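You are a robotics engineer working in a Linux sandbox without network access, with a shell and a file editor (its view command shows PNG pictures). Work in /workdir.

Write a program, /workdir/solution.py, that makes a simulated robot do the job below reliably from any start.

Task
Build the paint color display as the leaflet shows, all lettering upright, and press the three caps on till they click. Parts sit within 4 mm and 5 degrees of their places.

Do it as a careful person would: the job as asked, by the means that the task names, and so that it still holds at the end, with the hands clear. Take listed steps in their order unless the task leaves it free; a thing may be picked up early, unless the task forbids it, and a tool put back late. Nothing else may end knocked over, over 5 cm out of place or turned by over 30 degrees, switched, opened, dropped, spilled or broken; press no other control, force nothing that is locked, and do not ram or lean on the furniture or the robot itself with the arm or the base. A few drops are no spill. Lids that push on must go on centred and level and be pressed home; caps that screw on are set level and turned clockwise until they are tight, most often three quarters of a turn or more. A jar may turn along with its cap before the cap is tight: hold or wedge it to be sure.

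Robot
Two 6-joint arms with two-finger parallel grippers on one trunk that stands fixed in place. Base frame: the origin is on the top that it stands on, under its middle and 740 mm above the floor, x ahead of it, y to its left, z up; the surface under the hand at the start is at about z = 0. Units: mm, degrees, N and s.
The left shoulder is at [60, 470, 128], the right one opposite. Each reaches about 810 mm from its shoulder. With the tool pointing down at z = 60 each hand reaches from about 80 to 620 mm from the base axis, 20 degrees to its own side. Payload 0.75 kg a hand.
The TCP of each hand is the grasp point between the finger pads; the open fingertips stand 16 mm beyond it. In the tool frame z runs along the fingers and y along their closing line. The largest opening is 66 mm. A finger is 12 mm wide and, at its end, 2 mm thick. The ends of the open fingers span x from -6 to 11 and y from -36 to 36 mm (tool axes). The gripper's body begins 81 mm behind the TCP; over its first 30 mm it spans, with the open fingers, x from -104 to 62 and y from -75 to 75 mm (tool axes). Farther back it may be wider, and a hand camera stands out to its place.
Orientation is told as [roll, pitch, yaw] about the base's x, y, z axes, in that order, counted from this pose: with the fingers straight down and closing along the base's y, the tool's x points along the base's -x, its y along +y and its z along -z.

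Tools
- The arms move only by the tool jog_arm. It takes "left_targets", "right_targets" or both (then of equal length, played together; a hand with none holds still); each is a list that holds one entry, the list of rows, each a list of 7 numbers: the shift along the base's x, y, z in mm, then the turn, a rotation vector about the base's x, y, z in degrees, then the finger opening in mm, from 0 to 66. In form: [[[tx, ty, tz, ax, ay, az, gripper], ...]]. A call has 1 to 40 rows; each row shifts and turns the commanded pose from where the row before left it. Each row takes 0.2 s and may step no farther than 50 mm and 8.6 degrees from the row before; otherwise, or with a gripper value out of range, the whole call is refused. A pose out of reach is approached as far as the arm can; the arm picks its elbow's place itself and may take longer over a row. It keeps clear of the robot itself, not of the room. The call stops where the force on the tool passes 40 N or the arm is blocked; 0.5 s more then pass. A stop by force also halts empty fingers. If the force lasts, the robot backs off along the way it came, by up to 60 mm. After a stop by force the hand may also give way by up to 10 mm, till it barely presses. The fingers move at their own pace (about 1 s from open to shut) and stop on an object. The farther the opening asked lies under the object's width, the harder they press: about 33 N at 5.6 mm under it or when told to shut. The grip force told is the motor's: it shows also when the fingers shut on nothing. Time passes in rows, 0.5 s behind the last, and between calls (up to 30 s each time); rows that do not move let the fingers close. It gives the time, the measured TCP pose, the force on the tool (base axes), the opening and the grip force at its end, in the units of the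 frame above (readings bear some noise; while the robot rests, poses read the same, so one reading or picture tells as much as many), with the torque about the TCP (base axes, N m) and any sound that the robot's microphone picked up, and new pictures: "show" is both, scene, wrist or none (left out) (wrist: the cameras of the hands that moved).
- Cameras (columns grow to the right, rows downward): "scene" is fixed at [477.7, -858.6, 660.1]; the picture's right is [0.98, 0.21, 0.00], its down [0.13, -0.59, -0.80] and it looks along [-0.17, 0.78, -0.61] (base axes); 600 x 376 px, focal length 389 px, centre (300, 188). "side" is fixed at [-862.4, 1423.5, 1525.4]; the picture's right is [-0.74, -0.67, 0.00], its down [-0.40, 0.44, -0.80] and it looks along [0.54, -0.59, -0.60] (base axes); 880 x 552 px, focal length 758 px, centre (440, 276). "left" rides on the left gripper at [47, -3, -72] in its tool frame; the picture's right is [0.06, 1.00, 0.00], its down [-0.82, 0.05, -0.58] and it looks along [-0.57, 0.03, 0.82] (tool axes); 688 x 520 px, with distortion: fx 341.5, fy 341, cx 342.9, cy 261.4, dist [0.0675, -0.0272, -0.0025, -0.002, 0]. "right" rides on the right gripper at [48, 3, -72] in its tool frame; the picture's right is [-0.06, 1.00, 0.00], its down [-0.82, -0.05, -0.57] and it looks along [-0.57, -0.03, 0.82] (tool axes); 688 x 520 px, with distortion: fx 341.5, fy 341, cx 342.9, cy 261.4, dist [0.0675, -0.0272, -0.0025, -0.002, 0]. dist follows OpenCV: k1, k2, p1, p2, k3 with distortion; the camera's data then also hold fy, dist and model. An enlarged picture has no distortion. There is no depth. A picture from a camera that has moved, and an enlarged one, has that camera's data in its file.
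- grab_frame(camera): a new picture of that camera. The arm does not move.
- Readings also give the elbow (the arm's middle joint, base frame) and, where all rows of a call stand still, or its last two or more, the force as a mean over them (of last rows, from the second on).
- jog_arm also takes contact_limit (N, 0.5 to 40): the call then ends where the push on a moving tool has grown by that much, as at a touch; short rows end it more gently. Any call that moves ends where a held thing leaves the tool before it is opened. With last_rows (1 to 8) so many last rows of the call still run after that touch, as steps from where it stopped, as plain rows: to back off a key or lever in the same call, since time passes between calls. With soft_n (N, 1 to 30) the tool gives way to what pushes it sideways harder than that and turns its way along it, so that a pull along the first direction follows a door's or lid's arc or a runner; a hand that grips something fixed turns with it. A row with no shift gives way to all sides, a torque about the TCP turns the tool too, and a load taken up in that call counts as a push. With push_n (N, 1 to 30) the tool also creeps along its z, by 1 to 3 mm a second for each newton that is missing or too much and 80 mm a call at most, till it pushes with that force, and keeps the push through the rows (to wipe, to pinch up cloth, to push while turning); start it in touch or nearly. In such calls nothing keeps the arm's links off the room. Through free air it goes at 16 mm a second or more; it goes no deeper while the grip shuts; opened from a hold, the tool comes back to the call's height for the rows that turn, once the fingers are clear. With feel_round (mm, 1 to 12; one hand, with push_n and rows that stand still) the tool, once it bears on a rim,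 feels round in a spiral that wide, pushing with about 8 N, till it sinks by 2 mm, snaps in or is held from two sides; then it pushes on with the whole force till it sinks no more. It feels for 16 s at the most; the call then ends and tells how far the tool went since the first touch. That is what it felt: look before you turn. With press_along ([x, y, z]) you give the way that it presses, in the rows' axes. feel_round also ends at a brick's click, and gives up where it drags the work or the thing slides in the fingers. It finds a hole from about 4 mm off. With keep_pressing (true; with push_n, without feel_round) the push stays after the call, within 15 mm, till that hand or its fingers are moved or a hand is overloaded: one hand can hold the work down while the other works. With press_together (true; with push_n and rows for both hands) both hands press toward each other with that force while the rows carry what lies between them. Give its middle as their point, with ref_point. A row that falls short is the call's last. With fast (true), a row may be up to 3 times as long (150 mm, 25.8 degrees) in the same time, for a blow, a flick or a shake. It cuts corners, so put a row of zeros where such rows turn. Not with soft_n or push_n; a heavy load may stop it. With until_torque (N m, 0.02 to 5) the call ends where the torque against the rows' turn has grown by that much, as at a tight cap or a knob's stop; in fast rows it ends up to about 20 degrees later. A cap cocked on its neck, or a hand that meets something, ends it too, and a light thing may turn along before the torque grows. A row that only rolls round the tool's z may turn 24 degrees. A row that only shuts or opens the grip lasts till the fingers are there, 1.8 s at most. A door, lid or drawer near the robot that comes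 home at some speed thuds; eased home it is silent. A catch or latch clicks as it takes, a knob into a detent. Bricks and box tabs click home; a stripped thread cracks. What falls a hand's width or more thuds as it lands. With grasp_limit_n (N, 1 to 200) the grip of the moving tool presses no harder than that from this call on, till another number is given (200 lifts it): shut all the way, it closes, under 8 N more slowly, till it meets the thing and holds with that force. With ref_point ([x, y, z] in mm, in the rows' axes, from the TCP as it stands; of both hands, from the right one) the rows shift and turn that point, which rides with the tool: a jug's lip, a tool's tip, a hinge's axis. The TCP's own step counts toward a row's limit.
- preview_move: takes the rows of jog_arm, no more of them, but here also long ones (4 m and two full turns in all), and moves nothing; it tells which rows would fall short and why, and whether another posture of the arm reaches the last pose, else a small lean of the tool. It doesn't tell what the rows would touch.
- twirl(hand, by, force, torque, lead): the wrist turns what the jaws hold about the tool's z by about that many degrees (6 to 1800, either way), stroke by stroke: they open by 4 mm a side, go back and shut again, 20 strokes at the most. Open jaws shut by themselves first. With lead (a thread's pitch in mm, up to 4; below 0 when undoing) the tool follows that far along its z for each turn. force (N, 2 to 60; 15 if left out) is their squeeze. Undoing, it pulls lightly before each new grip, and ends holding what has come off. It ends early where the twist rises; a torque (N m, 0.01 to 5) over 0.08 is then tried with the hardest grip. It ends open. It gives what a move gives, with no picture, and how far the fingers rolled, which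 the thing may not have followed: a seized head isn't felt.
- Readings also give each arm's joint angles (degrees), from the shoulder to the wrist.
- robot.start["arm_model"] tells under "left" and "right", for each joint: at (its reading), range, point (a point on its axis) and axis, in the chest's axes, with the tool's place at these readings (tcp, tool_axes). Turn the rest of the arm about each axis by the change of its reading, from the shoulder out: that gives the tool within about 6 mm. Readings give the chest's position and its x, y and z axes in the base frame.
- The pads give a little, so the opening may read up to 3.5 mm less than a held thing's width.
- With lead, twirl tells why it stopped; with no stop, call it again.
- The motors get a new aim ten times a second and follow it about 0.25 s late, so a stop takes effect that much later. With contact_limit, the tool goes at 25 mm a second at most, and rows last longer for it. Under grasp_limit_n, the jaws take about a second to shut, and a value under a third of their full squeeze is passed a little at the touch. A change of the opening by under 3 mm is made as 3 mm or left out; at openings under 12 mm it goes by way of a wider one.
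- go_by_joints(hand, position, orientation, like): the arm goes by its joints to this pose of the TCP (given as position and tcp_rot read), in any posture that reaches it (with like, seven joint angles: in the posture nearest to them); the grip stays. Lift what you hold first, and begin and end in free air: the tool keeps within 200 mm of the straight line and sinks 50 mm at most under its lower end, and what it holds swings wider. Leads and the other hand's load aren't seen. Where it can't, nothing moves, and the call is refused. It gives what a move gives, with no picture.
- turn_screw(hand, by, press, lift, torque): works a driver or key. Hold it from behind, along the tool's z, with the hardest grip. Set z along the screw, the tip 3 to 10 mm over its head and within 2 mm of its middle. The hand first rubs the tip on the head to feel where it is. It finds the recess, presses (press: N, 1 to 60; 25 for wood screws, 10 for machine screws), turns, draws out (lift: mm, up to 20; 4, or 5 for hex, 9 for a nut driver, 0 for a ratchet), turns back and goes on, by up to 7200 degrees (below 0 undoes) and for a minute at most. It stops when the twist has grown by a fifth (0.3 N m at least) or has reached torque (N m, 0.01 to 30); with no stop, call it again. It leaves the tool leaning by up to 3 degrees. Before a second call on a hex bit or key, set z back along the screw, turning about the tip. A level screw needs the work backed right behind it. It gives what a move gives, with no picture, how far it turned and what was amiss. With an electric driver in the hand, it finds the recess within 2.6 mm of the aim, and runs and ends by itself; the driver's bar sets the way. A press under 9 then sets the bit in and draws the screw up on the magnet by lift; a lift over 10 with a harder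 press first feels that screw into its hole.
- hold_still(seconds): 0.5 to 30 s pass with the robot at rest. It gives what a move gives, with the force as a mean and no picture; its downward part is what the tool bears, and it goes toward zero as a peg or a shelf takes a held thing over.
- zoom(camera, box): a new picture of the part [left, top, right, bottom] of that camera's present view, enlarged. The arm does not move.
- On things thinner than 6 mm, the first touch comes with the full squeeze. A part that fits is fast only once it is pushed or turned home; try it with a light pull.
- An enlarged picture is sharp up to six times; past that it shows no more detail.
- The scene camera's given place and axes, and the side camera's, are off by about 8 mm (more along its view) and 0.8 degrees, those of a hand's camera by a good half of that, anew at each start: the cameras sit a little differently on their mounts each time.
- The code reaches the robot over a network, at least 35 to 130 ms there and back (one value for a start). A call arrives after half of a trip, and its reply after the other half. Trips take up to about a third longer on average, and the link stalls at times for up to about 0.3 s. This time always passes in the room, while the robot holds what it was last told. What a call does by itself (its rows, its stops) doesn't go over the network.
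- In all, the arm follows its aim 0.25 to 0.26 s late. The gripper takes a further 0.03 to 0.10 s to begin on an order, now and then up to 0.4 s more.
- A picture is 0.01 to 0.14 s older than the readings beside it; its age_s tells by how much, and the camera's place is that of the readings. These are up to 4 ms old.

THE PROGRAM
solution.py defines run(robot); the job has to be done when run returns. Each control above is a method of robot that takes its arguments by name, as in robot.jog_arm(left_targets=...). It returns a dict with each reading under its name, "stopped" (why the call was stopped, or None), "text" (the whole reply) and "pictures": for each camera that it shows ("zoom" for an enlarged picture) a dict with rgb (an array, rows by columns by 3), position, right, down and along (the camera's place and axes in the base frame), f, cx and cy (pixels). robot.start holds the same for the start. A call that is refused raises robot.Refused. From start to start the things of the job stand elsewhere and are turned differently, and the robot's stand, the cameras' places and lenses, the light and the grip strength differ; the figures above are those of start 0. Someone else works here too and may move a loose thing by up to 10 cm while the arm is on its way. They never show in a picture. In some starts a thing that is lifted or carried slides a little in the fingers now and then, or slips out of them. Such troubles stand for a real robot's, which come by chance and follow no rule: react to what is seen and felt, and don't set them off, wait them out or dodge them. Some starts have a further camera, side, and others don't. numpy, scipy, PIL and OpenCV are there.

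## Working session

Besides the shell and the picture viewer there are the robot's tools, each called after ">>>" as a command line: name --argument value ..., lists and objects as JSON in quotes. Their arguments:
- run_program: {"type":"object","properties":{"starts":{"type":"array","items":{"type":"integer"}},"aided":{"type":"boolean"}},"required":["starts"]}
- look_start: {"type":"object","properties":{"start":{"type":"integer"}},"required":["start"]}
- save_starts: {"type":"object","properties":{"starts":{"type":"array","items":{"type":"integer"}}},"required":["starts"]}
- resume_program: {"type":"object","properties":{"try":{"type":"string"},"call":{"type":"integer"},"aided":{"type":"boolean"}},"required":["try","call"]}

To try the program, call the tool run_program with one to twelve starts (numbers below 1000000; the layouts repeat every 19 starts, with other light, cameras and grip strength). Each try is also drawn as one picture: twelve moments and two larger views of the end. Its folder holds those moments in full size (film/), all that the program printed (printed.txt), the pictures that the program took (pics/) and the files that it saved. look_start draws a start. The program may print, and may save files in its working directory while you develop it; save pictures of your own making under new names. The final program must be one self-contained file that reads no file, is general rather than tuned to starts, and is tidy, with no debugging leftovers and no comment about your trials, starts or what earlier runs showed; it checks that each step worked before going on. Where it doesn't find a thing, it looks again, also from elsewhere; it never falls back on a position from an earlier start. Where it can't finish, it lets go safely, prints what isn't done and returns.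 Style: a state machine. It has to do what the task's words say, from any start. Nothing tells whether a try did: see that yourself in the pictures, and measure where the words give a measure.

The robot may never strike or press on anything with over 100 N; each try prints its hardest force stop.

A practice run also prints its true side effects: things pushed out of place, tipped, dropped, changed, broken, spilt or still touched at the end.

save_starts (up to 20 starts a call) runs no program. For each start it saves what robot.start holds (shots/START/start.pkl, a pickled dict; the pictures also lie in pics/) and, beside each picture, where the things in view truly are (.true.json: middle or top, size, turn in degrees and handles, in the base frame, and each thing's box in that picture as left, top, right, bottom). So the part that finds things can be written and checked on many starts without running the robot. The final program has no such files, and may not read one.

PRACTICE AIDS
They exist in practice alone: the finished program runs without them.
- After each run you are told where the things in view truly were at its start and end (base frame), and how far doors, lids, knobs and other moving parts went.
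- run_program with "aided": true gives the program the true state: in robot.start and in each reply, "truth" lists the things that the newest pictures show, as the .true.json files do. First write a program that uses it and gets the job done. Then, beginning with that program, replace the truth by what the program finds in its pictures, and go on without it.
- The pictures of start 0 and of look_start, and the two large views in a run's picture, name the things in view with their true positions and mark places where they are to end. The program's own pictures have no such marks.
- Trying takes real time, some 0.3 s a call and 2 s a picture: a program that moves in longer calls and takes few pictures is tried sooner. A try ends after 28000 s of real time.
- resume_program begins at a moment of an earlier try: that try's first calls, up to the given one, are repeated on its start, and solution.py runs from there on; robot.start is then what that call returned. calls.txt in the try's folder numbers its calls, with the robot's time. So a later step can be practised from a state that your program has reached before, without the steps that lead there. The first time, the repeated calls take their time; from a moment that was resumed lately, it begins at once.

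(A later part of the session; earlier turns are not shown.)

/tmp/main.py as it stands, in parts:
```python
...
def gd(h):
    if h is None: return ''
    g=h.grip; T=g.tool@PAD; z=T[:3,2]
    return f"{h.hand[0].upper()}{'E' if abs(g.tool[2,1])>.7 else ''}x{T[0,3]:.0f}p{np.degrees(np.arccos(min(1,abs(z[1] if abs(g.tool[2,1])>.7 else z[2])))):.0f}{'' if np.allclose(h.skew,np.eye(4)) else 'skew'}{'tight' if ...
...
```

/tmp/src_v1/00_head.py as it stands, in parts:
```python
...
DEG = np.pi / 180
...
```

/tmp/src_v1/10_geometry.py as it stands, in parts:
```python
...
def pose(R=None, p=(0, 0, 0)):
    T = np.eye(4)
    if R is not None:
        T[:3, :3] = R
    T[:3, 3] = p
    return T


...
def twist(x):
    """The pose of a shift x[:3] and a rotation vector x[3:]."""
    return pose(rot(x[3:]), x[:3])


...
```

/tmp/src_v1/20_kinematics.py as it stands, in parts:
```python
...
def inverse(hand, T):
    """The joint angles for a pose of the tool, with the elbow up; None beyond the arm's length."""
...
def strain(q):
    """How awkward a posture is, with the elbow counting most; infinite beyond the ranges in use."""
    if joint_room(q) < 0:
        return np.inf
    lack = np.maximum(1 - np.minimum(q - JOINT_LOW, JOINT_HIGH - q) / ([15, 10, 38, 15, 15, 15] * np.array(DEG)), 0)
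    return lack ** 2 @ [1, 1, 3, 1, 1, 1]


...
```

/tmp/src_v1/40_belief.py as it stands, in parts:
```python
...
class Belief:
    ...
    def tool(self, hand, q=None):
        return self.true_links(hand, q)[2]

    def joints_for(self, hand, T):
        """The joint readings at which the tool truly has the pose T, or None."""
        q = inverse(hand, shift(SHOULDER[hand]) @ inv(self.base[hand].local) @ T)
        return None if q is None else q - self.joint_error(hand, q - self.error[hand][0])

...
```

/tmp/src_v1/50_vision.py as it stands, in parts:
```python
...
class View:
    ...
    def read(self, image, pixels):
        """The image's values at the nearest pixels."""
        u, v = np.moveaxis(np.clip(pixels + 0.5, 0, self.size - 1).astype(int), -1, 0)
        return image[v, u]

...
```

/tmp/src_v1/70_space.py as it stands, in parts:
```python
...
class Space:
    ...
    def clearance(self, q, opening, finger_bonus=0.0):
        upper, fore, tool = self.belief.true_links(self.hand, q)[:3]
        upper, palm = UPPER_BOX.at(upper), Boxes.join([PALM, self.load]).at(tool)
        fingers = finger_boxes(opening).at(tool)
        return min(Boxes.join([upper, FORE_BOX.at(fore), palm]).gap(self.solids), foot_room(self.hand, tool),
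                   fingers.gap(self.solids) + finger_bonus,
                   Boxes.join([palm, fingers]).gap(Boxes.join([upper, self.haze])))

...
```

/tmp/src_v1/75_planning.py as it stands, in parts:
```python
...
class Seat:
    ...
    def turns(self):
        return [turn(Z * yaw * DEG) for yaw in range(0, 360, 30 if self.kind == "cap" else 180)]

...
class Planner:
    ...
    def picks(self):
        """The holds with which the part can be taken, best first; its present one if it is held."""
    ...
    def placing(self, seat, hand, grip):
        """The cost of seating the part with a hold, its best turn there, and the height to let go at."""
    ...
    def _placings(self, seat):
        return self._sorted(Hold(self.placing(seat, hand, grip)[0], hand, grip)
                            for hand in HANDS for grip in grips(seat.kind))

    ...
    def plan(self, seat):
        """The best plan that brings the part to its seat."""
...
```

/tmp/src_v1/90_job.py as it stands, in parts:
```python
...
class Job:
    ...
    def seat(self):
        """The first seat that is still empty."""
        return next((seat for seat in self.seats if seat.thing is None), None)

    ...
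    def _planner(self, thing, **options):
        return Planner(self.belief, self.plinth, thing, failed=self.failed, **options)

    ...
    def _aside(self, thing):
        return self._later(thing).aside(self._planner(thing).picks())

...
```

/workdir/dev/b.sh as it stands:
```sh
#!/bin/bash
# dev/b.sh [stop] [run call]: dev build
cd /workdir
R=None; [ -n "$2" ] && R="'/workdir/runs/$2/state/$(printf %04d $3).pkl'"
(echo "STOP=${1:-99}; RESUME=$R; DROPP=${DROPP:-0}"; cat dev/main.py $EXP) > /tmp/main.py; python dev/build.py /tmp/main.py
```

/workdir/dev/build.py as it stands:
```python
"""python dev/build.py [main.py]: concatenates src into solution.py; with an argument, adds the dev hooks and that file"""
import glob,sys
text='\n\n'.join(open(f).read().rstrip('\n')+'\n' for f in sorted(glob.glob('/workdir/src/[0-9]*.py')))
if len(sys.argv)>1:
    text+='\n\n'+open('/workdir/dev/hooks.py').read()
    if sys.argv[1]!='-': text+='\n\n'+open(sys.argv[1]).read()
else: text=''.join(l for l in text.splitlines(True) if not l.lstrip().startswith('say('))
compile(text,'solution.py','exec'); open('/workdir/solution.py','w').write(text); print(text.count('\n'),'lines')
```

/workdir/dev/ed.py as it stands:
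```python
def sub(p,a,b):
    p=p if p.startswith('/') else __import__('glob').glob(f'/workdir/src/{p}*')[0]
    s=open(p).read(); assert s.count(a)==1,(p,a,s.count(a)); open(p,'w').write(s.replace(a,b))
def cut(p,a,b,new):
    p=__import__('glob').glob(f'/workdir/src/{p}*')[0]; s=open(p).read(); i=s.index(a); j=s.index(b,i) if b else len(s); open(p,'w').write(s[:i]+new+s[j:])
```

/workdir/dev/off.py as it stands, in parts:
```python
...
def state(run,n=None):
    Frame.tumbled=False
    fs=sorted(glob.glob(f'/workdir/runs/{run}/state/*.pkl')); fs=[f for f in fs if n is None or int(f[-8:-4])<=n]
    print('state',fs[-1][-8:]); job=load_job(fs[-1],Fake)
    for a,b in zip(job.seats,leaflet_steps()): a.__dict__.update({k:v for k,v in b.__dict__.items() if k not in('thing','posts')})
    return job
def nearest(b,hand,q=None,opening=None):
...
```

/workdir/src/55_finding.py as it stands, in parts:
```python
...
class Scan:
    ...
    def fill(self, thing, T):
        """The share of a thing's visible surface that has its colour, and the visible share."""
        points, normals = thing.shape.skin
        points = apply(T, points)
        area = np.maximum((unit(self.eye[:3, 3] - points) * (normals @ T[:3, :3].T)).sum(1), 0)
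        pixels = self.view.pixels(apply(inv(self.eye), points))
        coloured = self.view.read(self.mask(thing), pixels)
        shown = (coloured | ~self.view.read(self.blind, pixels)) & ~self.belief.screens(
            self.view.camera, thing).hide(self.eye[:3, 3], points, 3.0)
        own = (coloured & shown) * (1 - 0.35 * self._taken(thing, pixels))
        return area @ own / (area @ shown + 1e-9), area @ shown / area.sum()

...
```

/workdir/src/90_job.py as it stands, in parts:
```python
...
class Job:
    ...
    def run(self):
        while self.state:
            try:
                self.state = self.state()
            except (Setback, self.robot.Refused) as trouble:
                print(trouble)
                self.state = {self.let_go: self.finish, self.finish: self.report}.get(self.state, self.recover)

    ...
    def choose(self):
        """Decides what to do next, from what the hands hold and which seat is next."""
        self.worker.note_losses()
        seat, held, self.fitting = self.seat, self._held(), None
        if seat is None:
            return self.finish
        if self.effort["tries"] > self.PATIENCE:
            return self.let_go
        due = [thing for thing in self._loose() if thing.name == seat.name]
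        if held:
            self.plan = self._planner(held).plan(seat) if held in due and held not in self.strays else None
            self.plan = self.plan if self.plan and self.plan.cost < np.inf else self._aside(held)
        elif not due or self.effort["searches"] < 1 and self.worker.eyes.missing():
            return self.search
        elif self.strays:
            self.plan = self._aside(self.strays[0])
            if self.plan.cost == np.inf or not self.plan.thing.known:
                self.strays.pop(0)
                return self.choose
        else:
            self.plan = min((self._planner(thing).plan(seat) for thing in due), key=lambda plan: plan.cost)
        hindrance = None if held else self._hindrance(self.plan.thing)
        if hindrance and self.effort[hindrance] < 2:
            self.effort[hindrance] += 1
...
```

View /tmp/z.png

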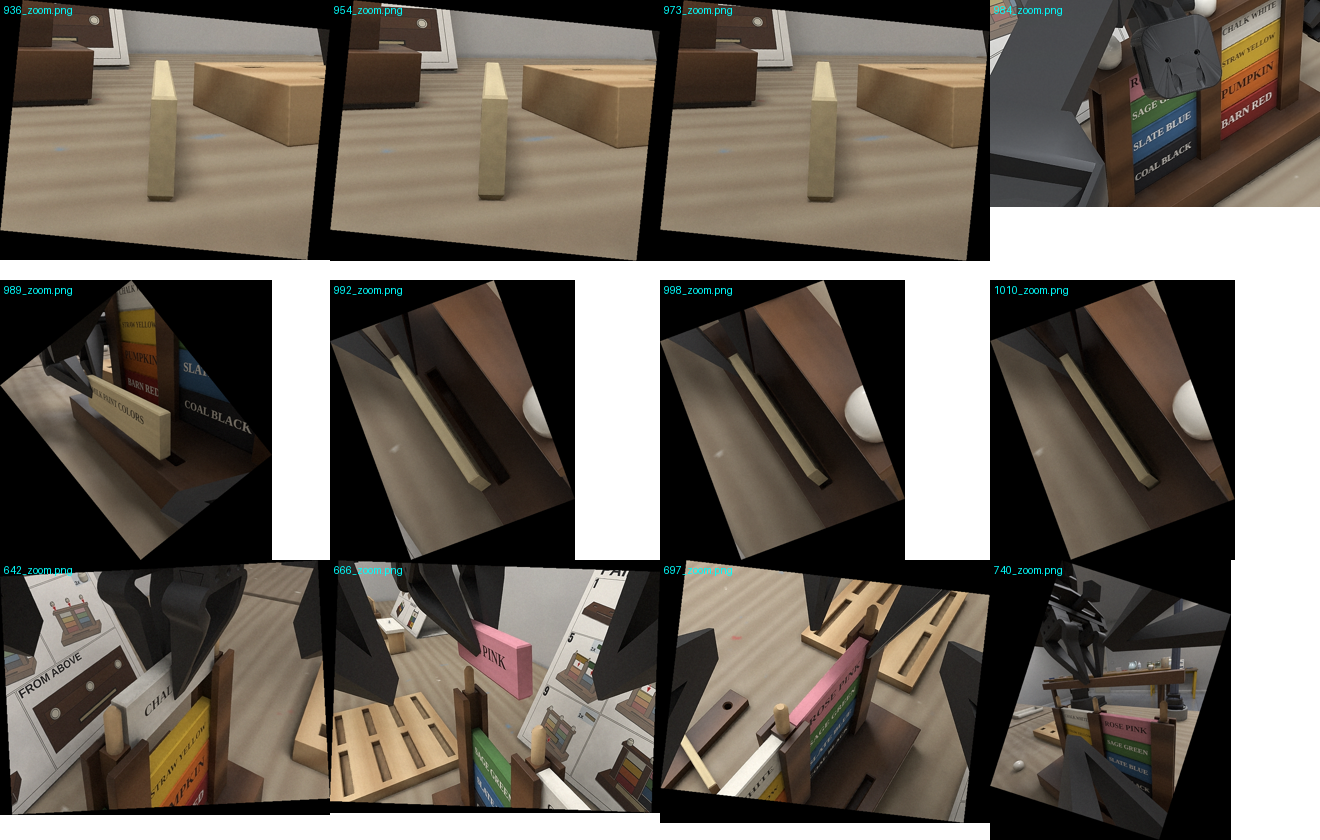

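```bash
cd /workdir; for r in runs/0[23]*_start{12,31,50}; do [ -f $r/printed.txt ] && { echo "== $r"; grep 'STATE.* 15 sign' $r/printed.txt | cut -c1-120 | head -8; }; done; sed -n 880,925p runs/042_start133012/calls.txt | awk '{printf "%s:%s:%s ",$1,$2,$4}'; echo; grep -c . runs/042_start133012/calls.txt; for r in runs/041_start* runs/038_start*; do echo -n "$r picks $(grep -c 'STATE pick' $r/printed.txt) setdown $(grep -c 'STATE set_down' $r/printed.txt) air $(grep -c 'STATE hand_over' $r/printed.txt); "; done
```

```text
== runs/024_start12
== runs/025_start31
== runs/027_start50
== runs/028_start50
== runs/031_start50
== runs/032_start50
== runs/033_start50
[834 1774s] STATE pick 15 sign sign 1.7 Rx-55p60 seat  cpu 218
[844 1794s] STATE hover 15 sign sign 0.6 Rx-55p60 seat  cpu 218
[867 1839s] STATE check 15 sign cpu 222
880:1819.7:jog_arm 881:1821.7:jog_arm 882:1823.0:jog_arm 883:1824.2:jog_arm 884:1825.7:jog_arm 885:1828.4:jog_arm 886:1830.9:jog_arm 887:1832.2:jog_arm 888:1833.6:jog_arm 889:1833.7:grab_frame 890:1834.4:zoom 891:1836.3:jog_arm 892:1839.9:jog_arm 893:1841.2:jog_arm 894:1842.7:jog_arm 895:1845.7:jog_arm 896:1849.0:jog_arm 897:1850.3:jog_arm 898:1852.7:jog_arm 899:1854.0:jog_arm 900:1855.2:jog_arm 901:1856.5:jog_arm 902:1857.7:jog_arm 903:1859.1:jog_arm 904:1861.8:jog_arm 905:1864.3:jog_arm 906:1865.5:jog_arm 907:1867.0:jog_arm 908:1867.1:grab_frame 909:1867.8:zoom 910:1869.6:jog_arm 911:1873.2:jog_arm 912:1874.5:jog_arm 913:1876.0:jog_arm 914:1879.0:jog_arm 915:1889.2:jog_arm 916:1897.9:jog_arm 917:1904.2:jog_arm 918:1905.4:jog_arm 919:1905.5:zoom 920:1907.8:go_by_joints 921:1915.2:jog_arm 922:1916.5:jog_arm 923:1917.9:jog_arm 924:1918.0:zoom 925:1922.9:jog_arm 
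954
runs/041_start103 picks 16 setdown 0 air 0; runs/041_start110 picks 20 setdown 2 air 2; runs/041_start111 picks 20 setdown 1 air 1; runs/041_start112 picks 17 setdown 0 air 0; runs/041_start114 picks 18 setdown 2 air 0; runs/041_start115 picks 20 setdown 3 air 0; runs/041_start116 picks 18 setdown 1 air 0; runs/041_start117 picks 19 setdown 2 air 0; runs/041_start118 picks 19 setdown 2 air 0; runs/038_start84 picks 26 setdown 0 air 0; runs/038_start85 picks 18 setdown 1 air 0; runs/038_start86 picks 25 setdown 7 air 0; runs/038_start87 picks 18 setdown 1 air 0; runs/038_start90 picks 23 setdown 2 air 0; runs/038_start91 picks 16 setdown 1 air 1; runs/038_start92 picks 18 setdown 1 air 1; runs/038_start93 picks 19 setdown 0 air 0; runs/038_start94 picks 18 setdown 0 air 0; 
```

```bash
cd /workdir; cat > /tmp/t1.py <<'E'
exec(open('/workdir/dev/off.py').read())
job=state('033_start50',834); b=job.belief; seat=job.seat; th=[t for t in job.worker.parts if t.kind=='sign'][0]
P=job._planner(th); picks=P.picks()
print([(gd(h),round(h.cost,2),round(P.placing(seat,h.hand,h.grip)[0],2)) for h in picks if P.placing(seat,h.hand,h.grip)[0]<np.inf])
print([(gd(h),round(h.cost,2)) for h in P._placings(seat)])
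h=P.plan(seat).first
for d in ([0,0,0,0,0,0],[2,0,0,0,0,0],[-2,0,0,0,0,0],[0,0,2,0,0,0],[0,0,-2,0,0,0],[0,0,0,0,2*DEG,0],[0,0,0,0,-2*DEG,0],[0,0,4,0,0,0],[4,0,0,0,0,0],[-4,0,0,0,0,0]):
    g=h.grip._replace(tool=h.grip.tool@twist(np.array(d,float)),cost=0); c=P.placing(seat,h.hand,g)
    T=seat.pose(b,job.plinth); 
    sp=min(seat.turns(),key=lambda s:strain(inverse(h.hand,T@s@g.tool))); q=b.joints_for(h.hand,T@sp@g.tool)
    print(np.round(d,2),round(c[0],2),round(strain(q),2),round(P.spaces[h.hand].clearance(q,10,5.),1),np.round(q/DEG))
E
python /tmp/t1.py; sed -n '/^def strain/,/^def [a-r]/p' src/20_kinematics.py | head -30
```

```text
state 0834.pkl
[('Rx-55p60', np.float64(0.34), np.float64(1.37)), ('Rx-55p60', np.float64(0.56), np.float64(1.3))]
[('Rx55p60', np.float64(1.05)), ('Rx-55p60', np.float64(1.05)), ('Rx55p60', np.float64(1.11)), ('Rx-55p60', np.float64(1.11)), ('Lx-55p60', np.float64(1.22)), ('Lx55p60', np.float64(1.22)), ('Lx-50p65', np.float64(1.23)), ('Lx50p65', np.float64(1.23)), ('Lx-55p60', np.float64(1.29)), ('Lx55p60', np.float64(1.29)), ('Lx-50p65', np.float64(1.3)), ('Lx50p65', np.float64(1.3)), ('Rx-55p60', np.float64(1.3)), ('Rx55p60', np.float64(1.3)), ('Rx50p65', np.float64(1.31)), ('Rx-50p65', np.float64(1.31)), ('Lx-55p65', np.float64(1.33)), ('Lx55p65', np.float64(1.33)), ('Lx-55p70', np.float64(1.35)), ('Lx55p70', np.float64(1.35)), ('Rx55p70', np.float64(1.36)), ('Rx-55p70', np.float64(1.36)), ('Rx-55p60', np.float64(1.37)), ('Rx55p60', np.float64(1.37)), ('Rx50p65', np.float64(1.38)), ('Rx-50p65', np.float64(1.38)), ('Lx-55p65', np.float64(1.4)), ('Lx55p65', np.float64(1.4)), ('Rx55p65', np.float64(1.41)), ('Rx-55p65', np.float64(1.41)), ('Rx-55p65', np.float64(1.48)), ('Rx55p65', np.float64(1.48)), ('Rx50p70', np.float64(1.64)), ('Rx-50p70',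 np.float64(1.64)), ('Lx-50p70', np.float64(1.64)), ('Lx50p70', np.float64(1.64)), ('Lx-55p75', np.float64(1.97)), ('Lx55p75', np.float64(1.97)), ('Rx-55p75', np.float64(1.97)), ('Rx55p75', np.float64(1.97))]
[0 0 0 0 0 0] 0.64 0.0 5.6 [  23.   27.  109.   83.   51. -125.]
[2 0 0 0 0 0] 0.64 0.0 5.6 [  23.   27.  109.   83.   51. -125.]
[-2  0  0  0  0  0] 0.64 0.0 5.6 [  23.   27.  109.   83.   50. -125.]
[0 0 2 0 0 0] 0.64 0.0 5.6 [  23.   27.  109.   83.   50. -125.]
[ 0  0 -2  0  0  0] 0.64 0.0 5.6 [  23.   27.  109.   83.   51. -125.]
[0.   0.   0.   0.   0.03 0.  ] 0.64 0.0 5.6 [  23.   26.  108.   80.   49. -122.]
[ 0.    0.    0.    0.   -0.03  0.  ] 0.64 0.0 5.6 [  22.   28.  109.   85.   52. -127.]
[0 0 4 0 0 0] 0.65 0.0 5.6 [  23.   27.  108.   83.   50. -125.]
[4 0 0 0 0 0] 0.64 0.0 5.6 [  23.   27.  109.   83.   51. -126.]
[-4  0  0  0  0  0] 0.64 0.0 5.6 [  23.   27.  108.   82.   50. -124.]
def strain(q):
    """How awkward a posture is, with the elbow counting most; infinite beyond the ranges in use."""
    if joint_room(q) < 0:
        return np.inf
    lack = np.maximum(1 - np.minimum(q - JOINT_LOW, JOINT_HIGH - q) / ([15, 10, 38, 15, 15, 15] * np.array(DEG)), 0)
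    return lack ** 2 @ [1, 1, 3, 1, 1, 1]


@functools.lru_cache(256)
def finger_boxes(opening):
```

```bash
cd /workdir; cat > /tmp/t1.py <<'E'
exec(open('/workdir/dev/off.py').read())
job=state('033_start50',834); b=job.belief; seat=job.seat; th=[t for t in job.worker.parts if t.kind=='sign'][0]
P=job._planner(th); h=P.plan(seat).first; T=seat.pose(b,job.plinth); th.known=False
for d in ([0,0,0,0,0,0],[0,0,0,0,4*DEG,0],[0,0,0,0,-4*DEG,0],[4,0,4,0,0,0],[-4,0,4,0,0,0]):
    g=h.grip._replace(tool=h.grip.tool@twist(np.array(d,float)),cost=0); c=P.placing(seat,h.hand,g)
    sp=min(seat.turns(),key=lambda s:strain(inverse(h.hand,T@s@g.tool))); q=b.joints_for(h.hand,T@sp@g.tool)
    print(np.round(d,2),round(c[0],2),[nearest(b,h.hand,q,w) for w in (10,)],[round(P.spaces[h.hand].clearance(q,w,5.),1) for w in (8,9,10,11,12)])
E
python /tmp/t1.py; sed -n '/^def finger_boxes/,$p' src/20_kinematics.py; grep -n 'PALM =' -A8 src/*.py | cut -c1-160
```

```text
state 0834.pkl
[0 0 0 0 0 0] 0.64 [[(2.3, 'fingers', 'post5'), (4.4, 'fingers', 'plinth0'), (5.6, 'palm', 'rail4')]] [np.float64(5.6), np.float64(5.6), np.float64(5.6), np.float64(5.6), np.float64(5.6)]
[0.   0.   0.   0.   0.07 0.  ] 0.77 [[(2.3, 'fingers', 'post5'), (3.8, 'fingers', 'plinth0'), (4.9, 'palm', 'post5')]] [np.float64(4.9), np.float64(4.9), np.float64(4.9), np.float64(4.9), np.float64(4.9)]
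[ 0.    0.    0.    0.   -0.07  0.  ] 0.63 [[(2.3, 'fingers', 'post5'), (5.1, 'fingers', 'plinth0'), (5.7, 'palm', 'rail4')]] [np.float64(5.7), np.float64(5.7), np.float64(5.7), np.float64(5.7), np.float64(5.7)]
[4 0 4 0 0 0] inf [[(-1.1, 'fingers', 'plinth0'), (2.3, 'fingers', 'post5'), (5.6, 'palm', 'rail4')]] [np.float64(3.9), np.float64(3.9), np.float64(3.9), np.float64(3.9), np.float64(3.9)]
[-4  0  4  0  0  0] inf [[(2.3, 'fingers', 'post5'), (3.5, 'palm', 'post5'), (5.6, 'palm', 'rail4')]] [np.float64(3.5), np.float64(3.5), np.float64(3.5), np.float64(3.5), np.float64(3.5)]
def finger_boxes(opening):
    g = opening / 2
    return Boxes.of(*[(x0, x1, s * (g + y0), s * (g + y1), z0, z1)
                      for s in (1, -1) for x0, x1, y0, y1, z0, z1 in FINGER])


@functools.lru_cache(256)
def gripper_boxes(opening):
    return Boxes.join([finger_boxes(opening), PALM])


def read_tool(reading, hand):
    roll, pitch, yaw = np.radians(reading[hand + "_tcp_rot"])
    return pose(rot(Z * yaw) @ rot(Y * pitch) @ rot(X * roll) @ DOWN, reading[hand + "_position"])


def read_joints(reading, hand):
    """The joint angles that agree best with their rounded readings and with the tool's."""
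    q = np.radians(reading[hand + "_joint angles"])[[0, 1, 3, 4, 5, 6]]
    q[[0, 3, 5]] *= -SIDE[hand]
    _, _, tool, axes, points = links(hand, q)
    T, scale = read_tool(reading, hand), 0.6 * DEG
    J = np.c_[np.cross(axes, tool[:3, 3] - points) * scale, axes].T
    miss = np.r_[(T[:3, 3] - tool[:3, 3]) * scale, unrot(T[:3, :3] @ tool[:3, :3].T)]
    return q + np.linalg.solve(J.T @ J + np.eye(6), J.T @ miss)


def read_camera(picture):
    U, _, V = np.linalg.svd(np.array([picture["right"], picture["down"], picture["along"]]).T)
    return pose(U @ V, picture["position"])
src/20_kinematics.py:10:PALM = Boxes.of((-19, 24, -75, 75, -106, -81), (24, 32, -75, 75, -106, -98), (24, 63, -9, 9, -96, -72),
src/20_kinematics.py-11-                (-104, 24, -26, 26, -150, -106), (-45, -19, -24, 24, -106, -90), (-35, 35, -38, 38, -215, -140))
src/20_kinematics.py-12-FINGER = ((-3, 9, 0, 4, 8, 16), (-6, 12, 0, 7, 0, 8), (-9, 14, 0, 10, -10, 0), (-12, 17, 0.5, 13, -20, -10),
src/20_kinematics.py-13-          (-20, 25, 1, 22, -40, -20), (-26, 30, 2, 27, -58, -40), (-21, 26, 2, 27.5, -81, -58))
src/20_kinematics.py-14-UPPER_BOX = Boxes.of((-30, 30, -45, 45, 90, UPPER_ARM + 30))
src/20_kinematics.py-15-FORE_BOX = Boxes.of((-30, 30, -42, 42, -30, FOREARM + 10))
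src/20_kinematics.py-16-MAST = Boxes.of((-50, 50, -50, 50, 0, 250), (-120, 30, -50, 50, 250, 700))
src/20_kinematics.py-17-ARM_FEET = Boxes.join(Boxes.of((-98, 98, -40, 40, 0, 15), (-62, 62, -26, 26, 15, 95)).at(
src/20_kinematics.py-18-    pose(rot(Z * k * 45 * DEG), SHOULDER[hand] * [1, 1, 0])) for hand in HANDS for k in range(4))
```

```bash
cd /workdir; python - <<'E'
exec(open('dev/ed.py').read())
sub('55',"area @ shown / area.sum()","area @ shown / (area.sum() + 1e-9)")
sub('90','''            except (Setback, self.robot.Refused) as trouble:
                print(trouble)
''','''            except Exception as trouble:    # a Setback, a refused call or a failed computation
                say('' if isinstance(trouble, Setback) else __import__('traceback').format_exc())
                print(trouble)
''')
sub('90','''        if held:
            self.plan = self._planner(held).plan(seat) if held in due and held not in self.strays else None
            self.plan = self.plan if self.plan and self.plan.cost < np.inf else self._aside(held)
''','''        if held:
            meant = self.plan
            self.plan = self._planner(held).plan(seat) if held in due and held not in self.strays else None
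            self.plan = self.plan if self.plan and self.plan.cost < np.inf else self._aside(held)
            if meant.way == "seat" and self.plan.way != "seat":
                self.failed.append(meant.first)
''')
E
DROPP=0.17 dev/b.sh
```

```text
2755 lines
```

>>> run_program --starts '[126,132,133,119,120,122,127,129]' --aided true

```text
start 126: the program ran to its end; ended at 1875 s after 884 calls; force stops 0; side effects: none; picture: runs/043_start126/film.png
truly, at the start (base frame, mm): display plinth middle [413.0, -84.0, 17.0], turned 88.0 degrees; title sign middle [277.0, -97.0, 28.0], turned 162.0 degrees; top rail middle [268.0, -132.0, 6.0], turned 90.0 degrees; grooved post middle [320.0, -309.0, 93.0], turned -90.0 degrees; grooved post middle [320.0, -375.0, 93.0], turned -90.0 degrees; grooved post middle [320.0, -441.0, 93.0], turned -90.0 degrees; red sample slat middle [240.0, 190.0, 16.0], turned 72.0 degrees; orange sample slat middle [135.0, 304.0, 16.0], turned 175.0 degrees; yellow sample slat middle [452.0, 91.0, 5.0], turned 13.0 degrees; white sample slat middle [292.0, 274.0, 22.0], turned -90.0 degrees; black sample slat middle [139.0, 159.0, 16.0], turned 96.0 degrees; blue sample slat middle [489.0, 363.0, 16.0], turned -30.0 degrees; green sample slat middle [253.0, 55.0, 16.0], turned 137.0 degrees; pink sample slat middle [552.0, 231.0, 16.0], turned 76.0 degrees; china post cap middle [129.0, -13.0, 12.0], turned -100.0 degrees; china post cap middle [518.0, -428.0, 12.0], turned -20.0 degrees
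truly, at the end (base frame, mm): display plinth middle [413.0, -84.0, 17.0], turned 88.0 degrees; title sign middle [276.0, -98.0, 28.0], turned 162.0 degrees; top rail middle [268.0, -132.0, 6.0], turned 90.0 degrees; grooved post middle [402.0, 17.0, 99.0], turned -92.0 degrees; grooved post middle [395.0, -183.0, 99.0], turned 88.0 degrees; grooved post middle [399.0, -83.0, 99.0], turned 88.0 degrees; red sample slat middle [397.0, -134.0, 50.0], turned 88.0 degrees; orange sample slat middle [396.0, -132.0, 82.0], turned 88.0 degrees; yellow sample slat middle [503.0, 254.0, 5.0], turned -94.0 degrees; white sample slat middle [292.0, 274.0, 22.0], turned -90.0 degrees; black sample slat middle [400.0, -34.0, 50.0], turned 88.0 degrees; blue sample slat middle [505.0, 90.0, 44.0], turned 113.0 degrees; green sample slat middle [253.0, 55.0, 16.0], turned 137.0 degrees; pink sample slat middle [552.0, 231.0, 16.0], turned 76.0 degrees; china post cap middle [129.0, -13.0, 12.0], turned -100.0 degrees; china post cap middle [518.0, -428.0, 12.0], turned -20.0 degrees

start 132: the program ran to its end; ended at 1709 s after 816 calls; force stops 0; side effects: none; picture: runs/043_start132/film.png
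truly, at the start (base frame, mm): display plinth middle [336.0, 25.0, 17.0], turned -85.0 degrees; title sign middle [525.0, -332.0, 16.0], turned 81.0 degrees; top rail middle [227.0, -30.0, 6.0], turned -89.0 degrees; grooved post middle [313.0, -250.0, 93.0], turned -55.0 degrees; grooved post middle [351.0, -304.0, 93.0], turned -55.0 degrees; grooved post middle [389.0, -357.0, 93.0], turned -55.0 degrees; red sample slat middle [498.0, 288.0, 16.0], turned -81.0 degrees; orange sample slat middle [524.0, 369.0, 16.0], turned -166.0 degrees; yellow sample slat middle [481.0, 111.0, 16.0], turned 34.0 degrees; white sample slat middle [208.0, 277.0, 16.0], turned -168.0 degrees; black sample slat middle [173.0, 124.0, 16.0], turned -76.0 degrees; blue sample slat middle [376.0, 266.0, 22.0], turned -90.0 degrees; green sample slat middle [153.0, 359.0, 16.0], turned 19.0 degrees; pink sample slat middle [176.0, -88.0, 16.0], turned -110.0 degrees; china post cap middle [456.0, -53.0, 12.0], turned -91.0 degrees; china post cap middle [163.0, -191.0, 12.0], turned 66.0 degrees
truly, at the end (base frame, mm): display plinth middle [336.0, 25.0, 17.0], turned -85.0 degrees; title sign middle [304.0, 23.0, 38.0], turned 94.0 degrees; top rail middle [350.0, 26.0, 170.0], turned -85.0 degrees; grooved post middle [342.0, 126.0, 99.0], turned -85.0 degrees; grooved post middle [350.0, 26.0, 99.0], turned 95.0 degrees; grooved post middle [358.0, -73.0, 99.0], turned -85.0 degrees; red sample slat middle [346.0, 77.0, 50.0], turned -86.0 degrees; orange sample slat middle [346.0, 77.0, 82.0], turned -85.0 degrees; yellow sample slat middle [346.0, 77.0, 114.0], turned -85.0 degrees; white sample slat middle [345.0, 77.0, 146.0], turned -85.0 degrees; black sample slat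 middle [353.0, -22.0, 50.0], turned -85.0 degrees; blue sample slat middle [353.0, -23.0, 82.0], turned -85.0 degrees; green sample slat middle [354.0, -23.0, 114.0], turned 95.0 degrees; pink sample slat middle [354.0, -22.0, 146.0], turned 94.0 degrees; china post cap middle [350.0, 26.0, 188.0], turned -113.0 degrees; china post cap middle [342.0, 126.0, 188.0], turned 146.0 degrees

start 133: the program ran to its end; ended at 1684 s after 845 calls; force stops 0; side effects: none; picture: runs/043_start133/film.png
truly, at the start (base frame, mm): display plinth middle [399.0, -45.0, 17.0], turned -80.0 degrees; title sign middle [535.0, -391.0, 16.0], turned 105.0 degrees; top rail middle [233.0, -18.0, 6.0], turned 78.0 degrees; grooved post middle [471.0, -296.0, 93.0], turned -97.0 degrees; grooved post middle [464.0, -361.0, 93.0], turned -97.0 degrees; grooved post middle [456.0, -427.0, 93.0], turned -97.0 degrees; red sample slat middle [84.0, 204.0, 16.0], turned -2.0 degrees; orange sample slat middle [182.0, 173.0, 16.0], turned -126.0 degrees; yellow sample slat middle [414.0, 137.0, 16.0], turned -165.0 degrees; white sample slat middle [254.0, 347.0, 16.0], turned 79.0 degrees; black sample slat middle [459.0, 426.0, 16.0], turned -176.0 degrees; blue sample slat middle [376.0, 216.0, 22.0], turned -90.0 degrees; green sample slat middle [163.0, 343.0, 16.0], turned 54.0 degrees; pink sample slat middle [534.0, 303.0, 16.0], turned -18.0 degrees; china post cap middle [111.0, 0.0, 12.0], turned 74.0 degrees; china post cap middle [316.0, -253.0, 12.0], turned -147.0 degrees
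truly, at the end (base frame, mm): display plinth middle [399.0, -45.0, 17.0], turned -80.0 degrees; title sign middle [535.0, -391.0, 16.0], turned 105.0 degrees; top rail middle [413.0, -43.0, 170.0], turned 100.0 degrees; grooved post middle [413.0, -43.0, 99.0], turned -80.0 degrees; grooved post middle [430.0, -141.0, 99.0], turned -80.0 degrees; grooved post middle [396.0, 56.0, 99.0], turned -80.0 degrees; red sample slat middle [404.0, 6.0, 50.0], turned 99.0 degrees; orange sample slat middle [404.0, 6.0, 82.0], turned -80.0 degrees; yellow sample slat middle [404.0, 6.0, 114.0], turned -80.0 degrees; white sample slat middle [404.0, 6.0, 146.0], turned -80.0 degrees; black sample slat middle [421.0, -91.0, 50.0], turned -80.0 degrees; blue sample slat middle [421.0, -93.0, 82.0], turned -80.0 degrees; green sample slat middle [422.0, -92.0, 114.0], turned -80.0 degrees; pink sample slat middle [421.0, -92.0, 146.0], turned -80.0 degrees; china post cap middle [396.0, 56.0, 188.0], turned -121.0 degrees; china post cap middle [106.0, -187.0, 11.0], turned -61.0 degrees

start 119: the program ran to its end; ended at 1948 s after 881 calls; force stops 0; side effects: none; picture: runs/043_start119/film.png
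truly, at the start (base frame, mm): display plinth middle [398.0, -163.0, 17.0], turned -88.0 degrees; title sign middle [174.0, -246.0, 12.0], turned 102.0 degrees; top rail middle [175.0, -189.0, 6.0], turned 139.0 degrees; grooved post middle [485.0, -357.0, 93.0], turned -96.0 degrees; grooved post middle [478.0, -423.0, 93.0], turned -96.0 degrees; grooved post middle [471.0, -488.0, 93.0], turned -96.0 degrees; red sample slat middle [326.0, 336.0, 16.0], turned -106.0 degrees; orange sample slat middle [486.0, 145.0, 16.0], turned -131.0 degrees; yellow sample slat middle [205.0, -64.0, 16.0], turned -16.0 degrees; white sample slat middle [292.0, 224.0, 22.0], turned -90.0 degrees; black sample slat middle [456.0, 21.0, 16.0], turned 164.0 degrees; blue sample slat middle [141.0, 45.0, 16.0], turned 140.0 degrees; green sample slat middle [235.0, 52.0, 16.0], turned -103.0 degrees; pink sample slat middle [141.0, 130.0, 16.0], turned 134.0 degrees; china post cap middle [443.0, -564.0, 12.0], turned -169.0 degrees; china post cap middle [249.0, -325.0, 12.0], turned 94.0 degrees
truly, at the end (base frame, mm): display plinth middle [398.0, -163.0, 17.0], turned -88.0 degrees; title sign middle [174.0, -246.0, 12.0], turned 102.0 degrees; top rail middle [175.0, -189.0, 6.0], turned 139.0 degrees; grooved post middle [410.0, -62.0, 99.0], turned -88.0 degrees; grooved post middle [413.0, -162.0, 99.0], turned -88.0 degrees; grooved post middle [415.0, -262.0, 99.0], turned -88.0 degrees; red sample slat middle [411.0, -112.0, 50.0], turned 91.0 degrees; orange sample slat middle [412.0, -111.0, 82.0], turned 92.0 degrees; yellow sample slat middle [412.0, -112.0, 114.0], turned -88.0 degrees; white sample slat middle [412.0, -112.0, 146.0], turned -89.0 degrees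; black sample slat middle [414.0, -213.0, 50.0], turned 92.0 degrees; blue sample slat middle [414.0, -212.0, 82.0], turned -88.0 degrees; green sample slat middle [414.0, -211.0, 114.0], turned -89.0 degrees; pink sample slat middle [378.0, -160.0, 39.0], turned 91.0 degrees; china post cap middle [443.0, -564.0, 12.0], turned -169.0 degrees; china post cap middle [249.0, -325.0, 12.0], turned 94.0 degrees

start 120: the program ran to its end; ended at 1791 s after 874 calls; force stops 0; side effects: none; picture: runs/043_start120/film.png
truly, at the start (base frame, mm): display plinth middle [390.0, -74.0, 17.0], turned -91.0 degrees; title sign middle [225.0, -69.0, 28.0], turned 15.0 degrees; top rail middle [198.0, -36.0, 6.0], turned -66.0 degrees; grooved post middle [456.0, -276.0, 93.0], turned -91.0 degrees; grooved post middle [454.0, -342.0, 93.0], turned -91.0 degrees; grooved post middle [453.0, -408.0, 93.0], turned -91.0 degrees; red sample slat middle [480.0, 199.0, 16.0], turned 70.0 degrees; orange sample slat middle [365.0, 428.0, 16.0], turned 100.0 degrees; yellow sample slat middle [492.0, 314.0, 16.0], turned -75.0 degrees; white sample slat middle [214.0, 131.0, 16.0], turned -14.0 degrees; black sample slat middle [488.0, 431.0, 16.0], turned -141.0 degrees; blue sample slat middle [109.0, 173.0, 16.0], turned -47.0 degrees; green sample slat middle [387.0, 112.0, 16.0], turned -24.0 degrees; pink sample slat middle [204.0, 350.0, 16.0], turned 80.0 degrees; china post cap middle [636.0, -331.0, 12.0], turned 18.0 degrees; china post cap middle [112.0, -189.0, 12.0], turned 97.0 degrees
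truly, at the end (base frame, mm): display plinth middle [391.0, -74.0, 17.0], turned -91.0 degrees; title sign middle [359.0, -73.0, 38.0], turned 89.0 degrees; top rail middle [405.0, -74.0, 170.0], turned 89.0 degrees; grooved post middle [404.0, -74.0, 99.0], turned -91.0 degrees; grooved post middle [402.0, -174.0, 99.0], turned -91.0 degrees; grooved post middle [407.0, 26.0, 99.0], turned -91.0 degrees; red sample slat middle [406.0, -23.0, 50.0], turned 89.0 degrees; orange sample slat middle [405.0, -25.0, 82.0], turned -91.0 degrees; yellow sample slat middle [405.0, -24.0, 114.0], turned -91.0 degrees; white sample slat middle [405.0, -24.0, 146.0], turned 89.0 degrees; black sample slat middle [404.0, -124.0, 50.0], turned 89.0 degrees; blue sample slat middle [403.0, -123.0, 82.0], turned -91.0 degrees; green sample slat middle [403.0, -124.0, 114.0], turned -91.0 degrees; pink sample slat middle [403.0, -124.0, 146.0], turned -91.0 degrees; china post cap middle [402.0, -174.0, 188.0], turned 86.0 degrees; china post cap middle [407.0, 26.0, 188.0], turned 124.0 degrees

start 122: the program ran to its end; ended at 1532 s after 764 calls; force stops 0; side effects: none; picture: runs/043_start122/film.png
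truly, at the start (base frame, mm): display plinth middle [432.0, 62.0, 17.0], turned -81.0 degrees; title sign middle [458.0, -109.0, 16.0], turned -7.0 degrees; top rail middle [180.0, 254.0, 6.0], turned -120.0 degrees; grooved post middle [414.0, -193.0, 93.0], turned -82.0 degrees; grooved post middle [422.0, -259.0, 93.0], turned -82.0 degrees; grooved post middle [431.0, -324.0, 93.0], turned -82.0 degrees; red sample slat middle [241.0, 16.0, 16.0], turned 143.0 degrees; orange sample slat middle [350.0, 519.0, 16.0], turned 9.0 degrees; yellow sample slat middle [472.0, 303.0, 16.0], turned 68.0 degrees; white sample slat middle [292.0, 424.0, 22.0], turned -90.0 degrees; black sample slat middle [418.0, 424.0, 22.0], turned -90.0 degrees; blue sample slat middle [208.0, 458.0, 16.0], turned -85.0 degrees; green sample slat middle [497.0, 418.0, 16.0], turned -92.0 degrees; pink sample slat middle [292.0, 316.0, 22.0], turned -90.0 degrees; china post cap middle [310.0, -23.0, 12.0], turned -171.0 degrees; china post cap middle [305.0, -385.0, 12.0], turned -56.0 degrees
truly, at the end (base frame, mm): display plinth middle [432.0, 62.0, 17.0], turned -81.0 degrees; title sign middle [458.0, -109.0, 16.0], turned -7.0 degrees; top rail middle [152.0, 16.0, 6.0], turned -101.0 degrees; grooved post middle [429.0, 163.0, 99.0], turned -81.0 degrees; grooved post middle [462.0, -34.0, 99.0], turned 100.0 degrees; grooved post middle [497.0, 104.0, 11.0], turned 17.0 degrees; red sample slat middle [520.0, 156.0, 5.0], turned 96.0 degrees; orange sample slat middle [350.0, 519.0, 16.0], turned 9.0 degrees; yellow sample slat middle [472.0, 303.0, 16.0], turned 68.0 degrees; white sample slat middle [292.0, 424.0, 22.0], turned -90.0 degrees; black sample slat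 middle [418.0, 424.0, 22.0], turned -90.0 degrees; blue sample slat middle [208.0, 458.0, 16.0], turned -85.0 degrees; green sample slat middle [497.0, 418.0, 16.0], turned -92.0 degrees; pink sample slat middle [292.0, 316.0, 22.0], turned -90.0 degrees; china post cap middle [310.0, -23.0, 12.0], turned -171.0 degrees; china post cap middle [305.0, -385.0, 12.0], turned -56.0 degrees

start 127: the program ran to its end; ended at 2808 s after 1386 calls; force stops 0; side effects: none; picture: runs/043_start127/film.png
truly, at the start (base frame, mm): display plinth middle [251.0, -14.0, 17.0], turned -92.0 degrees; title sign middle [60.0, -195.0, 16.0], turned -153.0 degrees; top rail middle [83.0, -16.0, 6.0], turned -89.0 degrees; grooved post middle [390.0, -230.0, 93.0], turned -102.0 degrees; grooved post middle [376.0, -294.0, 93.0], turned -102.0 degrees; grooved post middle [362.0, -359.0, 93.0], turned -102.0 degrees; red sample slat middle [497.0, 355.0, 16.0], turned -29.0 degrees; orange sample slat middle [119.0, 219.0, 16.0], turned 89.0 degrees; yellow sample slat middle [53.0, 230.0, 16.0], turned 67.0 degrees; white sample slat middle [153.0, 65.0, 16.0], turned -98.0 degrees; black sample slat middle [481.0, 244.0, 16.0], turned -3.0 degrees; blue sample slat middle [350.0, -20.0, 16.0], turned 102.0 degrees; green sample slat middle [283.0, 449.0, 16.0], turned -37.0 degrees; pink sample slat middle [142.0, -63.0, 16.0], turned 106.0 degrees; china post cap middle [421.0, -483.0, 12.0], turned -128.0 degrees; china post cap middle [159.0, -153.0, 12.0], turned -64.0 degrees
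truly, at the end (base frame, mm): display plinth middle [252.0, -14.0, 17.0], turned -92.0 degrees; title sign middle [48.0, -176.0, 4.0], turned -146.0 degrees; top rail middle [266.0, -15.0, 170.0], turned -92.0 degrees; grooved post middle [266.0, -15.0, 99.0], turned 88.0 degrees; grooved post middle [261.0, -115.0, 99.0], turned 88.0 degrees; grooved post middle [270.0, 85.0, 99.0], turned -92.0 degrees; red sample slat middle [268.0, 35.0, 50.0], turned 88.0 degrees; orange sample slat middle [268.0, 36.0, 82.0], turned -92.0 degrees; yellow sample slat middle [268.0, 36.0, 114.0], turned -92.0 degrees; white sample slat middle [268.0, 36.0, 146.0], turned -92.0 degrees; black sample slat middle [264.0, -64.0, 50.0], turned -92.0 degrees; blue sample slat middle [264.0, -64.0, 82.0], turned 87.0 degrees; green sample slat middle [264.0, -64.0, 114.0], turned 87.0 degrees; pink sample slat middle [264.0, -64.0, 146.0], turned 88.0 degrees; china post cap middle [270.0, 85.0, 188.0], turned 134.0 degrees; china post cap middle [219.0, -170.0, 11.0], turned -121.0 degrees

start 129: the program ran to its end; ended at 1187 s after 773 calls; force stops 0; side effects: none; picture: runs/043_start129/film.png
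truly, at the start (base frame, mm): display plinth middle [216.0, -173.0, 17.0], turned -66.0 degrees; title sign middle [476.0, -85.0, 16.0], turned 65.0 degrees; top rail middle [181.0, 108.0, 6.0], turned 84.0 degrees; grooved post middle [430.0, -225.0, 93.0], turned -94.0 degrees; grooved post middle [426.0, -291.0, 93.0], turned -94.0 degrees; grooved post middle [422.0, -357.0, 93.0], turned -94.0 degrees; red sample slat middle [376.0, 135.0, 5.0], turned 175.0 degrees; orange sample slat middle [179.0, 337.0, 16.0], turned -16.0 degrees; yellow sample slat middle [274.0, 144.0, 16.0], turned 129.0 degrees; white sample slat middle [374.0, 450.0, 16.0], turned -40.0 degrees; black sample slat middle [484.0, 191.0, 16.0], turned 179.0 degrees; blue sample slat middle [394.0, 68.0, 16.0], turned 106.0 degrees; green sample slat middle [473.0, 371.0, 16.0], turned -85.0 degrees; pink sample slat middle [269.0, 35.0, 16.0], turned -67.0 degrees; china post cap middle [286.0, -398.0, 12.0], turned 179.0 degrees; china post cap middle [185.0, -367.0, 12.0], turned -122.0 degrees
truly, at the end (base frame, mm): display plinth middle [216.0, -173.0, 17.0], turned -66.0 degrees; title sign middle [476.0, -85.0, 16.0], turned 65.0 degrees; top rail middle [181.0, 108.0, 6.0], turned 84.0 degrees; grooved post middle [188.0, -76.0, 99.0], turned -66.0 degrees; grooved post middle [495.0, -272.0, 88.0], turned -176.0 degrees; grooved post middle [229.0, -167.0, 99.0], turned -66.0 degrees; red sample slat middle [376.0, 135.0, 5.0], turned 175.0 degrees; orange sample slat middle [179.0, 337.0, 16.0], turned -16.0 degrees; yellow sample slat middle [274.0, 144.0, 16.0], turned 129.0 degrees; white sample slat middle [374.0, 450.0, 16.0], turned -40.0 degrees; black sample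 slat middle [484.0, 191.0, 16.0], turned 179.0 degrees; blue sample slat middle [394.0, 68.0, 16.0], turned 106.0 degrees; green sample slat middle [473.0, 371.0, 16.0], turned -85.0 degrees; pink sample slat middle [269.0, 35.0, 16.0], turned -67.0 degrees; china post cap middle [286.0, -398.0, 12.0], turned 179.0 degrees; china post cap middle [185.0, -367.0, 12.0], turned -122.0 degrees
```

```bash
cd /workdir; for r in runs/043_start*; do echo "== $r"; grep -v '^ *$' $r/printed.txt | grep -E 'DROP|REFOUND|Trace|Error|STOPPED|STATE (drag|let_go)|^[a-z]' | grep -vE 'test drop|slipped out' | sed -E 's/ +/ /g; s/sample slat//; s/cpu [0-9]+//' | cut -c1-130 | awk '{k=$0; sub(/^\[[0-9]+ [0-9]+s\] /,"",k); if(k==p){n++} else {if(n) print "   x" n+1; print; n=0}; p=k} END{if(n) print "   x" n+1}' | head -34; done
```

```text
== runs/043_start119
[127 211s] DROP post [ 452. -237. 143.]
the post is not seen over its place
   x2
the post has slid in the fingers
[418 837s] DROP orange [359. -53. 234.]
[429 850s] REFOUND orange [309. -67. 21.] t96 nearest ('orange ', [311.0, -70.0, 23.0], 98)
the white has slid in the fingers
[680 1406s] DROP pink [ 399. -169. 224.]
[692 1420s] REFOUND pink [ 382. -172. 39.] t91 nearest ('pink ', [383.0, -174.0, 39.0], 90)
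[692 1420s] STATE drag 10 pink 
[721 1501s] REFOUND pink [ 377. -170. 39.] t90 nearest ('pink ', [379.0, -173.0, 39.0], 90)
[721 1501s] STATE drag 10 pink 
[753 1587s] REFOUND pink [ 371. -165. 42.] t89 nearest ('pink ', [379.0, -170.0, 39.0], 90)
[753 1587s] STATE drag 10 pink 
[783 1672s] REFOUND pink [ 373. -163. 41.] t89 nearest ('pink ', [378.0, -167.0, 39.0], 90)
[783 1672s] STATE drag 10 pink 
[813 1754s] REFOUND pink [ 372. -160. 41.] t89 nearest ('pink ', [378.0, -165.0, 39.0], 90)
[813 1754s] STATE drag 10 pink 
[845 1839s] REFOUND pink [ 383. -163. 35.] t91 nearest ('pink ', [378.0, -163.0, 39.0], 90)
[845 1839s] STATE drag 10 pink 
[877 1932s] REFOUND pink [ 374. -157. 43.] t87 nearest ('pink ', [378.0, -160.0, 39.0], 90)
[877 1932s] STATE let_go 10 pink 
not done: pink, rail, cap, cap, cap, sign
== runs/043_start120
[428 854s] DROP green [386. 113. 105.]
[437 864s] REFOUND green [399. 125. 4.] t90 nearest ('green ', [400.0, 122.0, 5.0], 90)
[735 1485s] DROP cap [ 472. -200. 223.]
[760 1527s] REFOUND cap [ 265. -201. 11.] t90 nearest ('china post cap', [266.0, -203.0, 11.0], 90)
the display is built
== runs/043_start122
[140 256s] DROP post [452. 23. 160.]
[170 316s] REFOUND post [192. 272. 11.] t92 nearest ('top rail', [180.0, 254.0, 6.0], 0)
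the post is not in its place
[289 530s] STATE drag 1 post 
the post is not where it was
[305 564s] REFOUND post [505. 93. 67.] t94 nearest ('grooved post', [486.0, 89.0, 69.0], 93)
[373 721s] STATE drag 1 post 
the post does not come into line
[507 988s] REFOUND post [309. 126. 9.] t90 nearest ('grooved post', [308.0, 126.0, 11.0], 90)
the post did not enter
the red is not home yet
the red is not in its place
[725 1416s] REFOUND red [529. 159. 5.] t90 nearest ('red ', [520.0, 156.0, 5.0], 90)
[725 1416s] STATE drag 3 red 
no way to touch the red
[730 1442s] STATE drag 3 red 
[734 1453s] REFOUND red [521. 159. 5.] t91 nearest ('red ', [520.0, 156.0, 5.0], 90)
no way to touch the red
[735 1453s] STATE drag 3 red 
no way to touch the red
[739 1468s] STATE drag 3 red 
no way to touch the red
[743 1476s] STATE drag 3 red 
no way to touch the red
[747 1486s] STATE drag 3 red 
no way to touch the red
[751 1495s] STATE drag 3 red 
no way to touch the red
[755 1504s] STATE drag 3 red 
no way to touch the red
[760 1513s] STATE let_go 3 red 
not done: red, black, orange, blue, yellow, green, white, pink, rail, cap, cap, cap, sign
== runs/043_start126
[102 158s] DROP post [ 345. -268. 159.]
[123 197s] REFOUND post [ 207. -168. 19.] t96 nearest ('grooved post', [213.0, -166.0, 18.0], 96)
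[456 894s] DROP blue [409. 11. 231.]
[473 918s] REFOUND blue [512. 29. 12.] t117 nearest ('blue ', [516.0, 33.0, 11.0], 117)
[492 981s] STATE drag 6 blue 
[522 1054s] REFOUND blue [503. 32. 5.] t91 nearest ('blue ', [509.0, 36.0, 5.0], 90)
[522 1054s] STATE drag 6 blue 
[566 1181s] REFOUND blue [495. 85. 55.] t0 nearest ('blue ', [505.0, 90.0, 44.0], 90)
[614 1271s] REFOUND blue [509. 70. 32.] t94 nearest ('blue ', [505.0, 90.0, 44.0], 90)
the blue is not where it was
[643 1338s] REFOUND blue [492. 123. 18.] t84 nearest ('blue ', [505.0, 90.0, 44.0], 90)
the blue is not where it was
[735 1549s] REFOUND blue [505. 125. 19.] t1 nearest ('blue ', [505.0, 90.0, 44.0], 90)
the blue is not where it was
[823 1755s] REFOUND blue [497. 107. 28.] t99 nearest ('blue ', [505.0, 90.0, 44.0], 90)
[882 1872s] STATE let_go 6 blue 
not done: blue, yellow, green, white, pink, rail, cap, cap, cap, sign
== runs/043_start127
[253 503s] DROP black [274. -32. 279.]
[264 515s] REFOUND black [370. -37. 11.] t83 nearest ('black ', [374.0, -38.0, 14.0], 90)
the blue is not where it was
the black is not home yet
the black is not in its place
[371 780s] REFOUND black [ 373. -117. 4.] t90 nearest ('black ', [380.0, -116.0, 5.0], 90)
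[372 780s] REFOUND blue [362. -13. 3.] t90 nearest ('blue ', [368.0, -13.0, 5.0], 90)
[746 1606s] DROP cap [ 231. -144. 215.]
[758 1619s] REFOUND cap [ 213. -170. 12.] t90 nearest ('china post cap', [219.0, -170.0, 11.0], 119)
[819 1750s] DROP cap [ 164. -305. 96.]
[831 1762s] REFOUND cap [ 111. -179. 16.] t0 nearest ('title sign', [48.0, -176.0, 4.0], 90)
the cap did not enter
   x13
the cap is not seen over its place
the cap did not enter
the cap is not seen over its place
[1375 2770s] STATE let_go 13 cap 
not done: cap, cap, sign
== runs/043_start129
[127 220s] DROP post [ 231. -167. 152.]
the post is not in its place
[158 262s] REFOUND post [103. -25. 45.] t87 nearest ('grooved post', [188.0, -76.0, 99.0], 0)
the post did not enter
[229 379s] STATE drag 2 post 
the post is not seen over its place
   x9
the post did not enter
the post is not seen over its place
   x9
[762 1153s] STATE let_go 2 post 
not done: post, red, black, orange, blue, yellow, green, white, pink, rail, cap, cap, cap, sign
== runs/043_start132
the post is not home yet
the post has slid in the fingers
the display is built
== runs/043_start133
the post has slid in the fingers
[588 1154s] DROP pink [418. -96. 225.]
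the pink is not in its place
[633 1222s] REFOUND pink [ 248. -112. 6.] t90 nearest ('pink ', [252.0, -114.0, 11.0], 100)
[693 1349s] DROP rail [298. -1. 117.]
[704 1362s] REFOUND rail [298. -2. 6.] t1 nearest ('top rail', [299.0, -5.0, 6.0], 0)
[805 1568s] DROP cap [ 305. -162. 105.]
[821 1590s] REFOUND cap [274. 12. 11.] t90 nearest ('red ', [404.0, 6.0, 50.0], 0)
[833 1636s] DROP cap [394. -42. 242.]
[840 1640s] STATE let_go 13 cap cap? 
not done: cap, cap, sign
```

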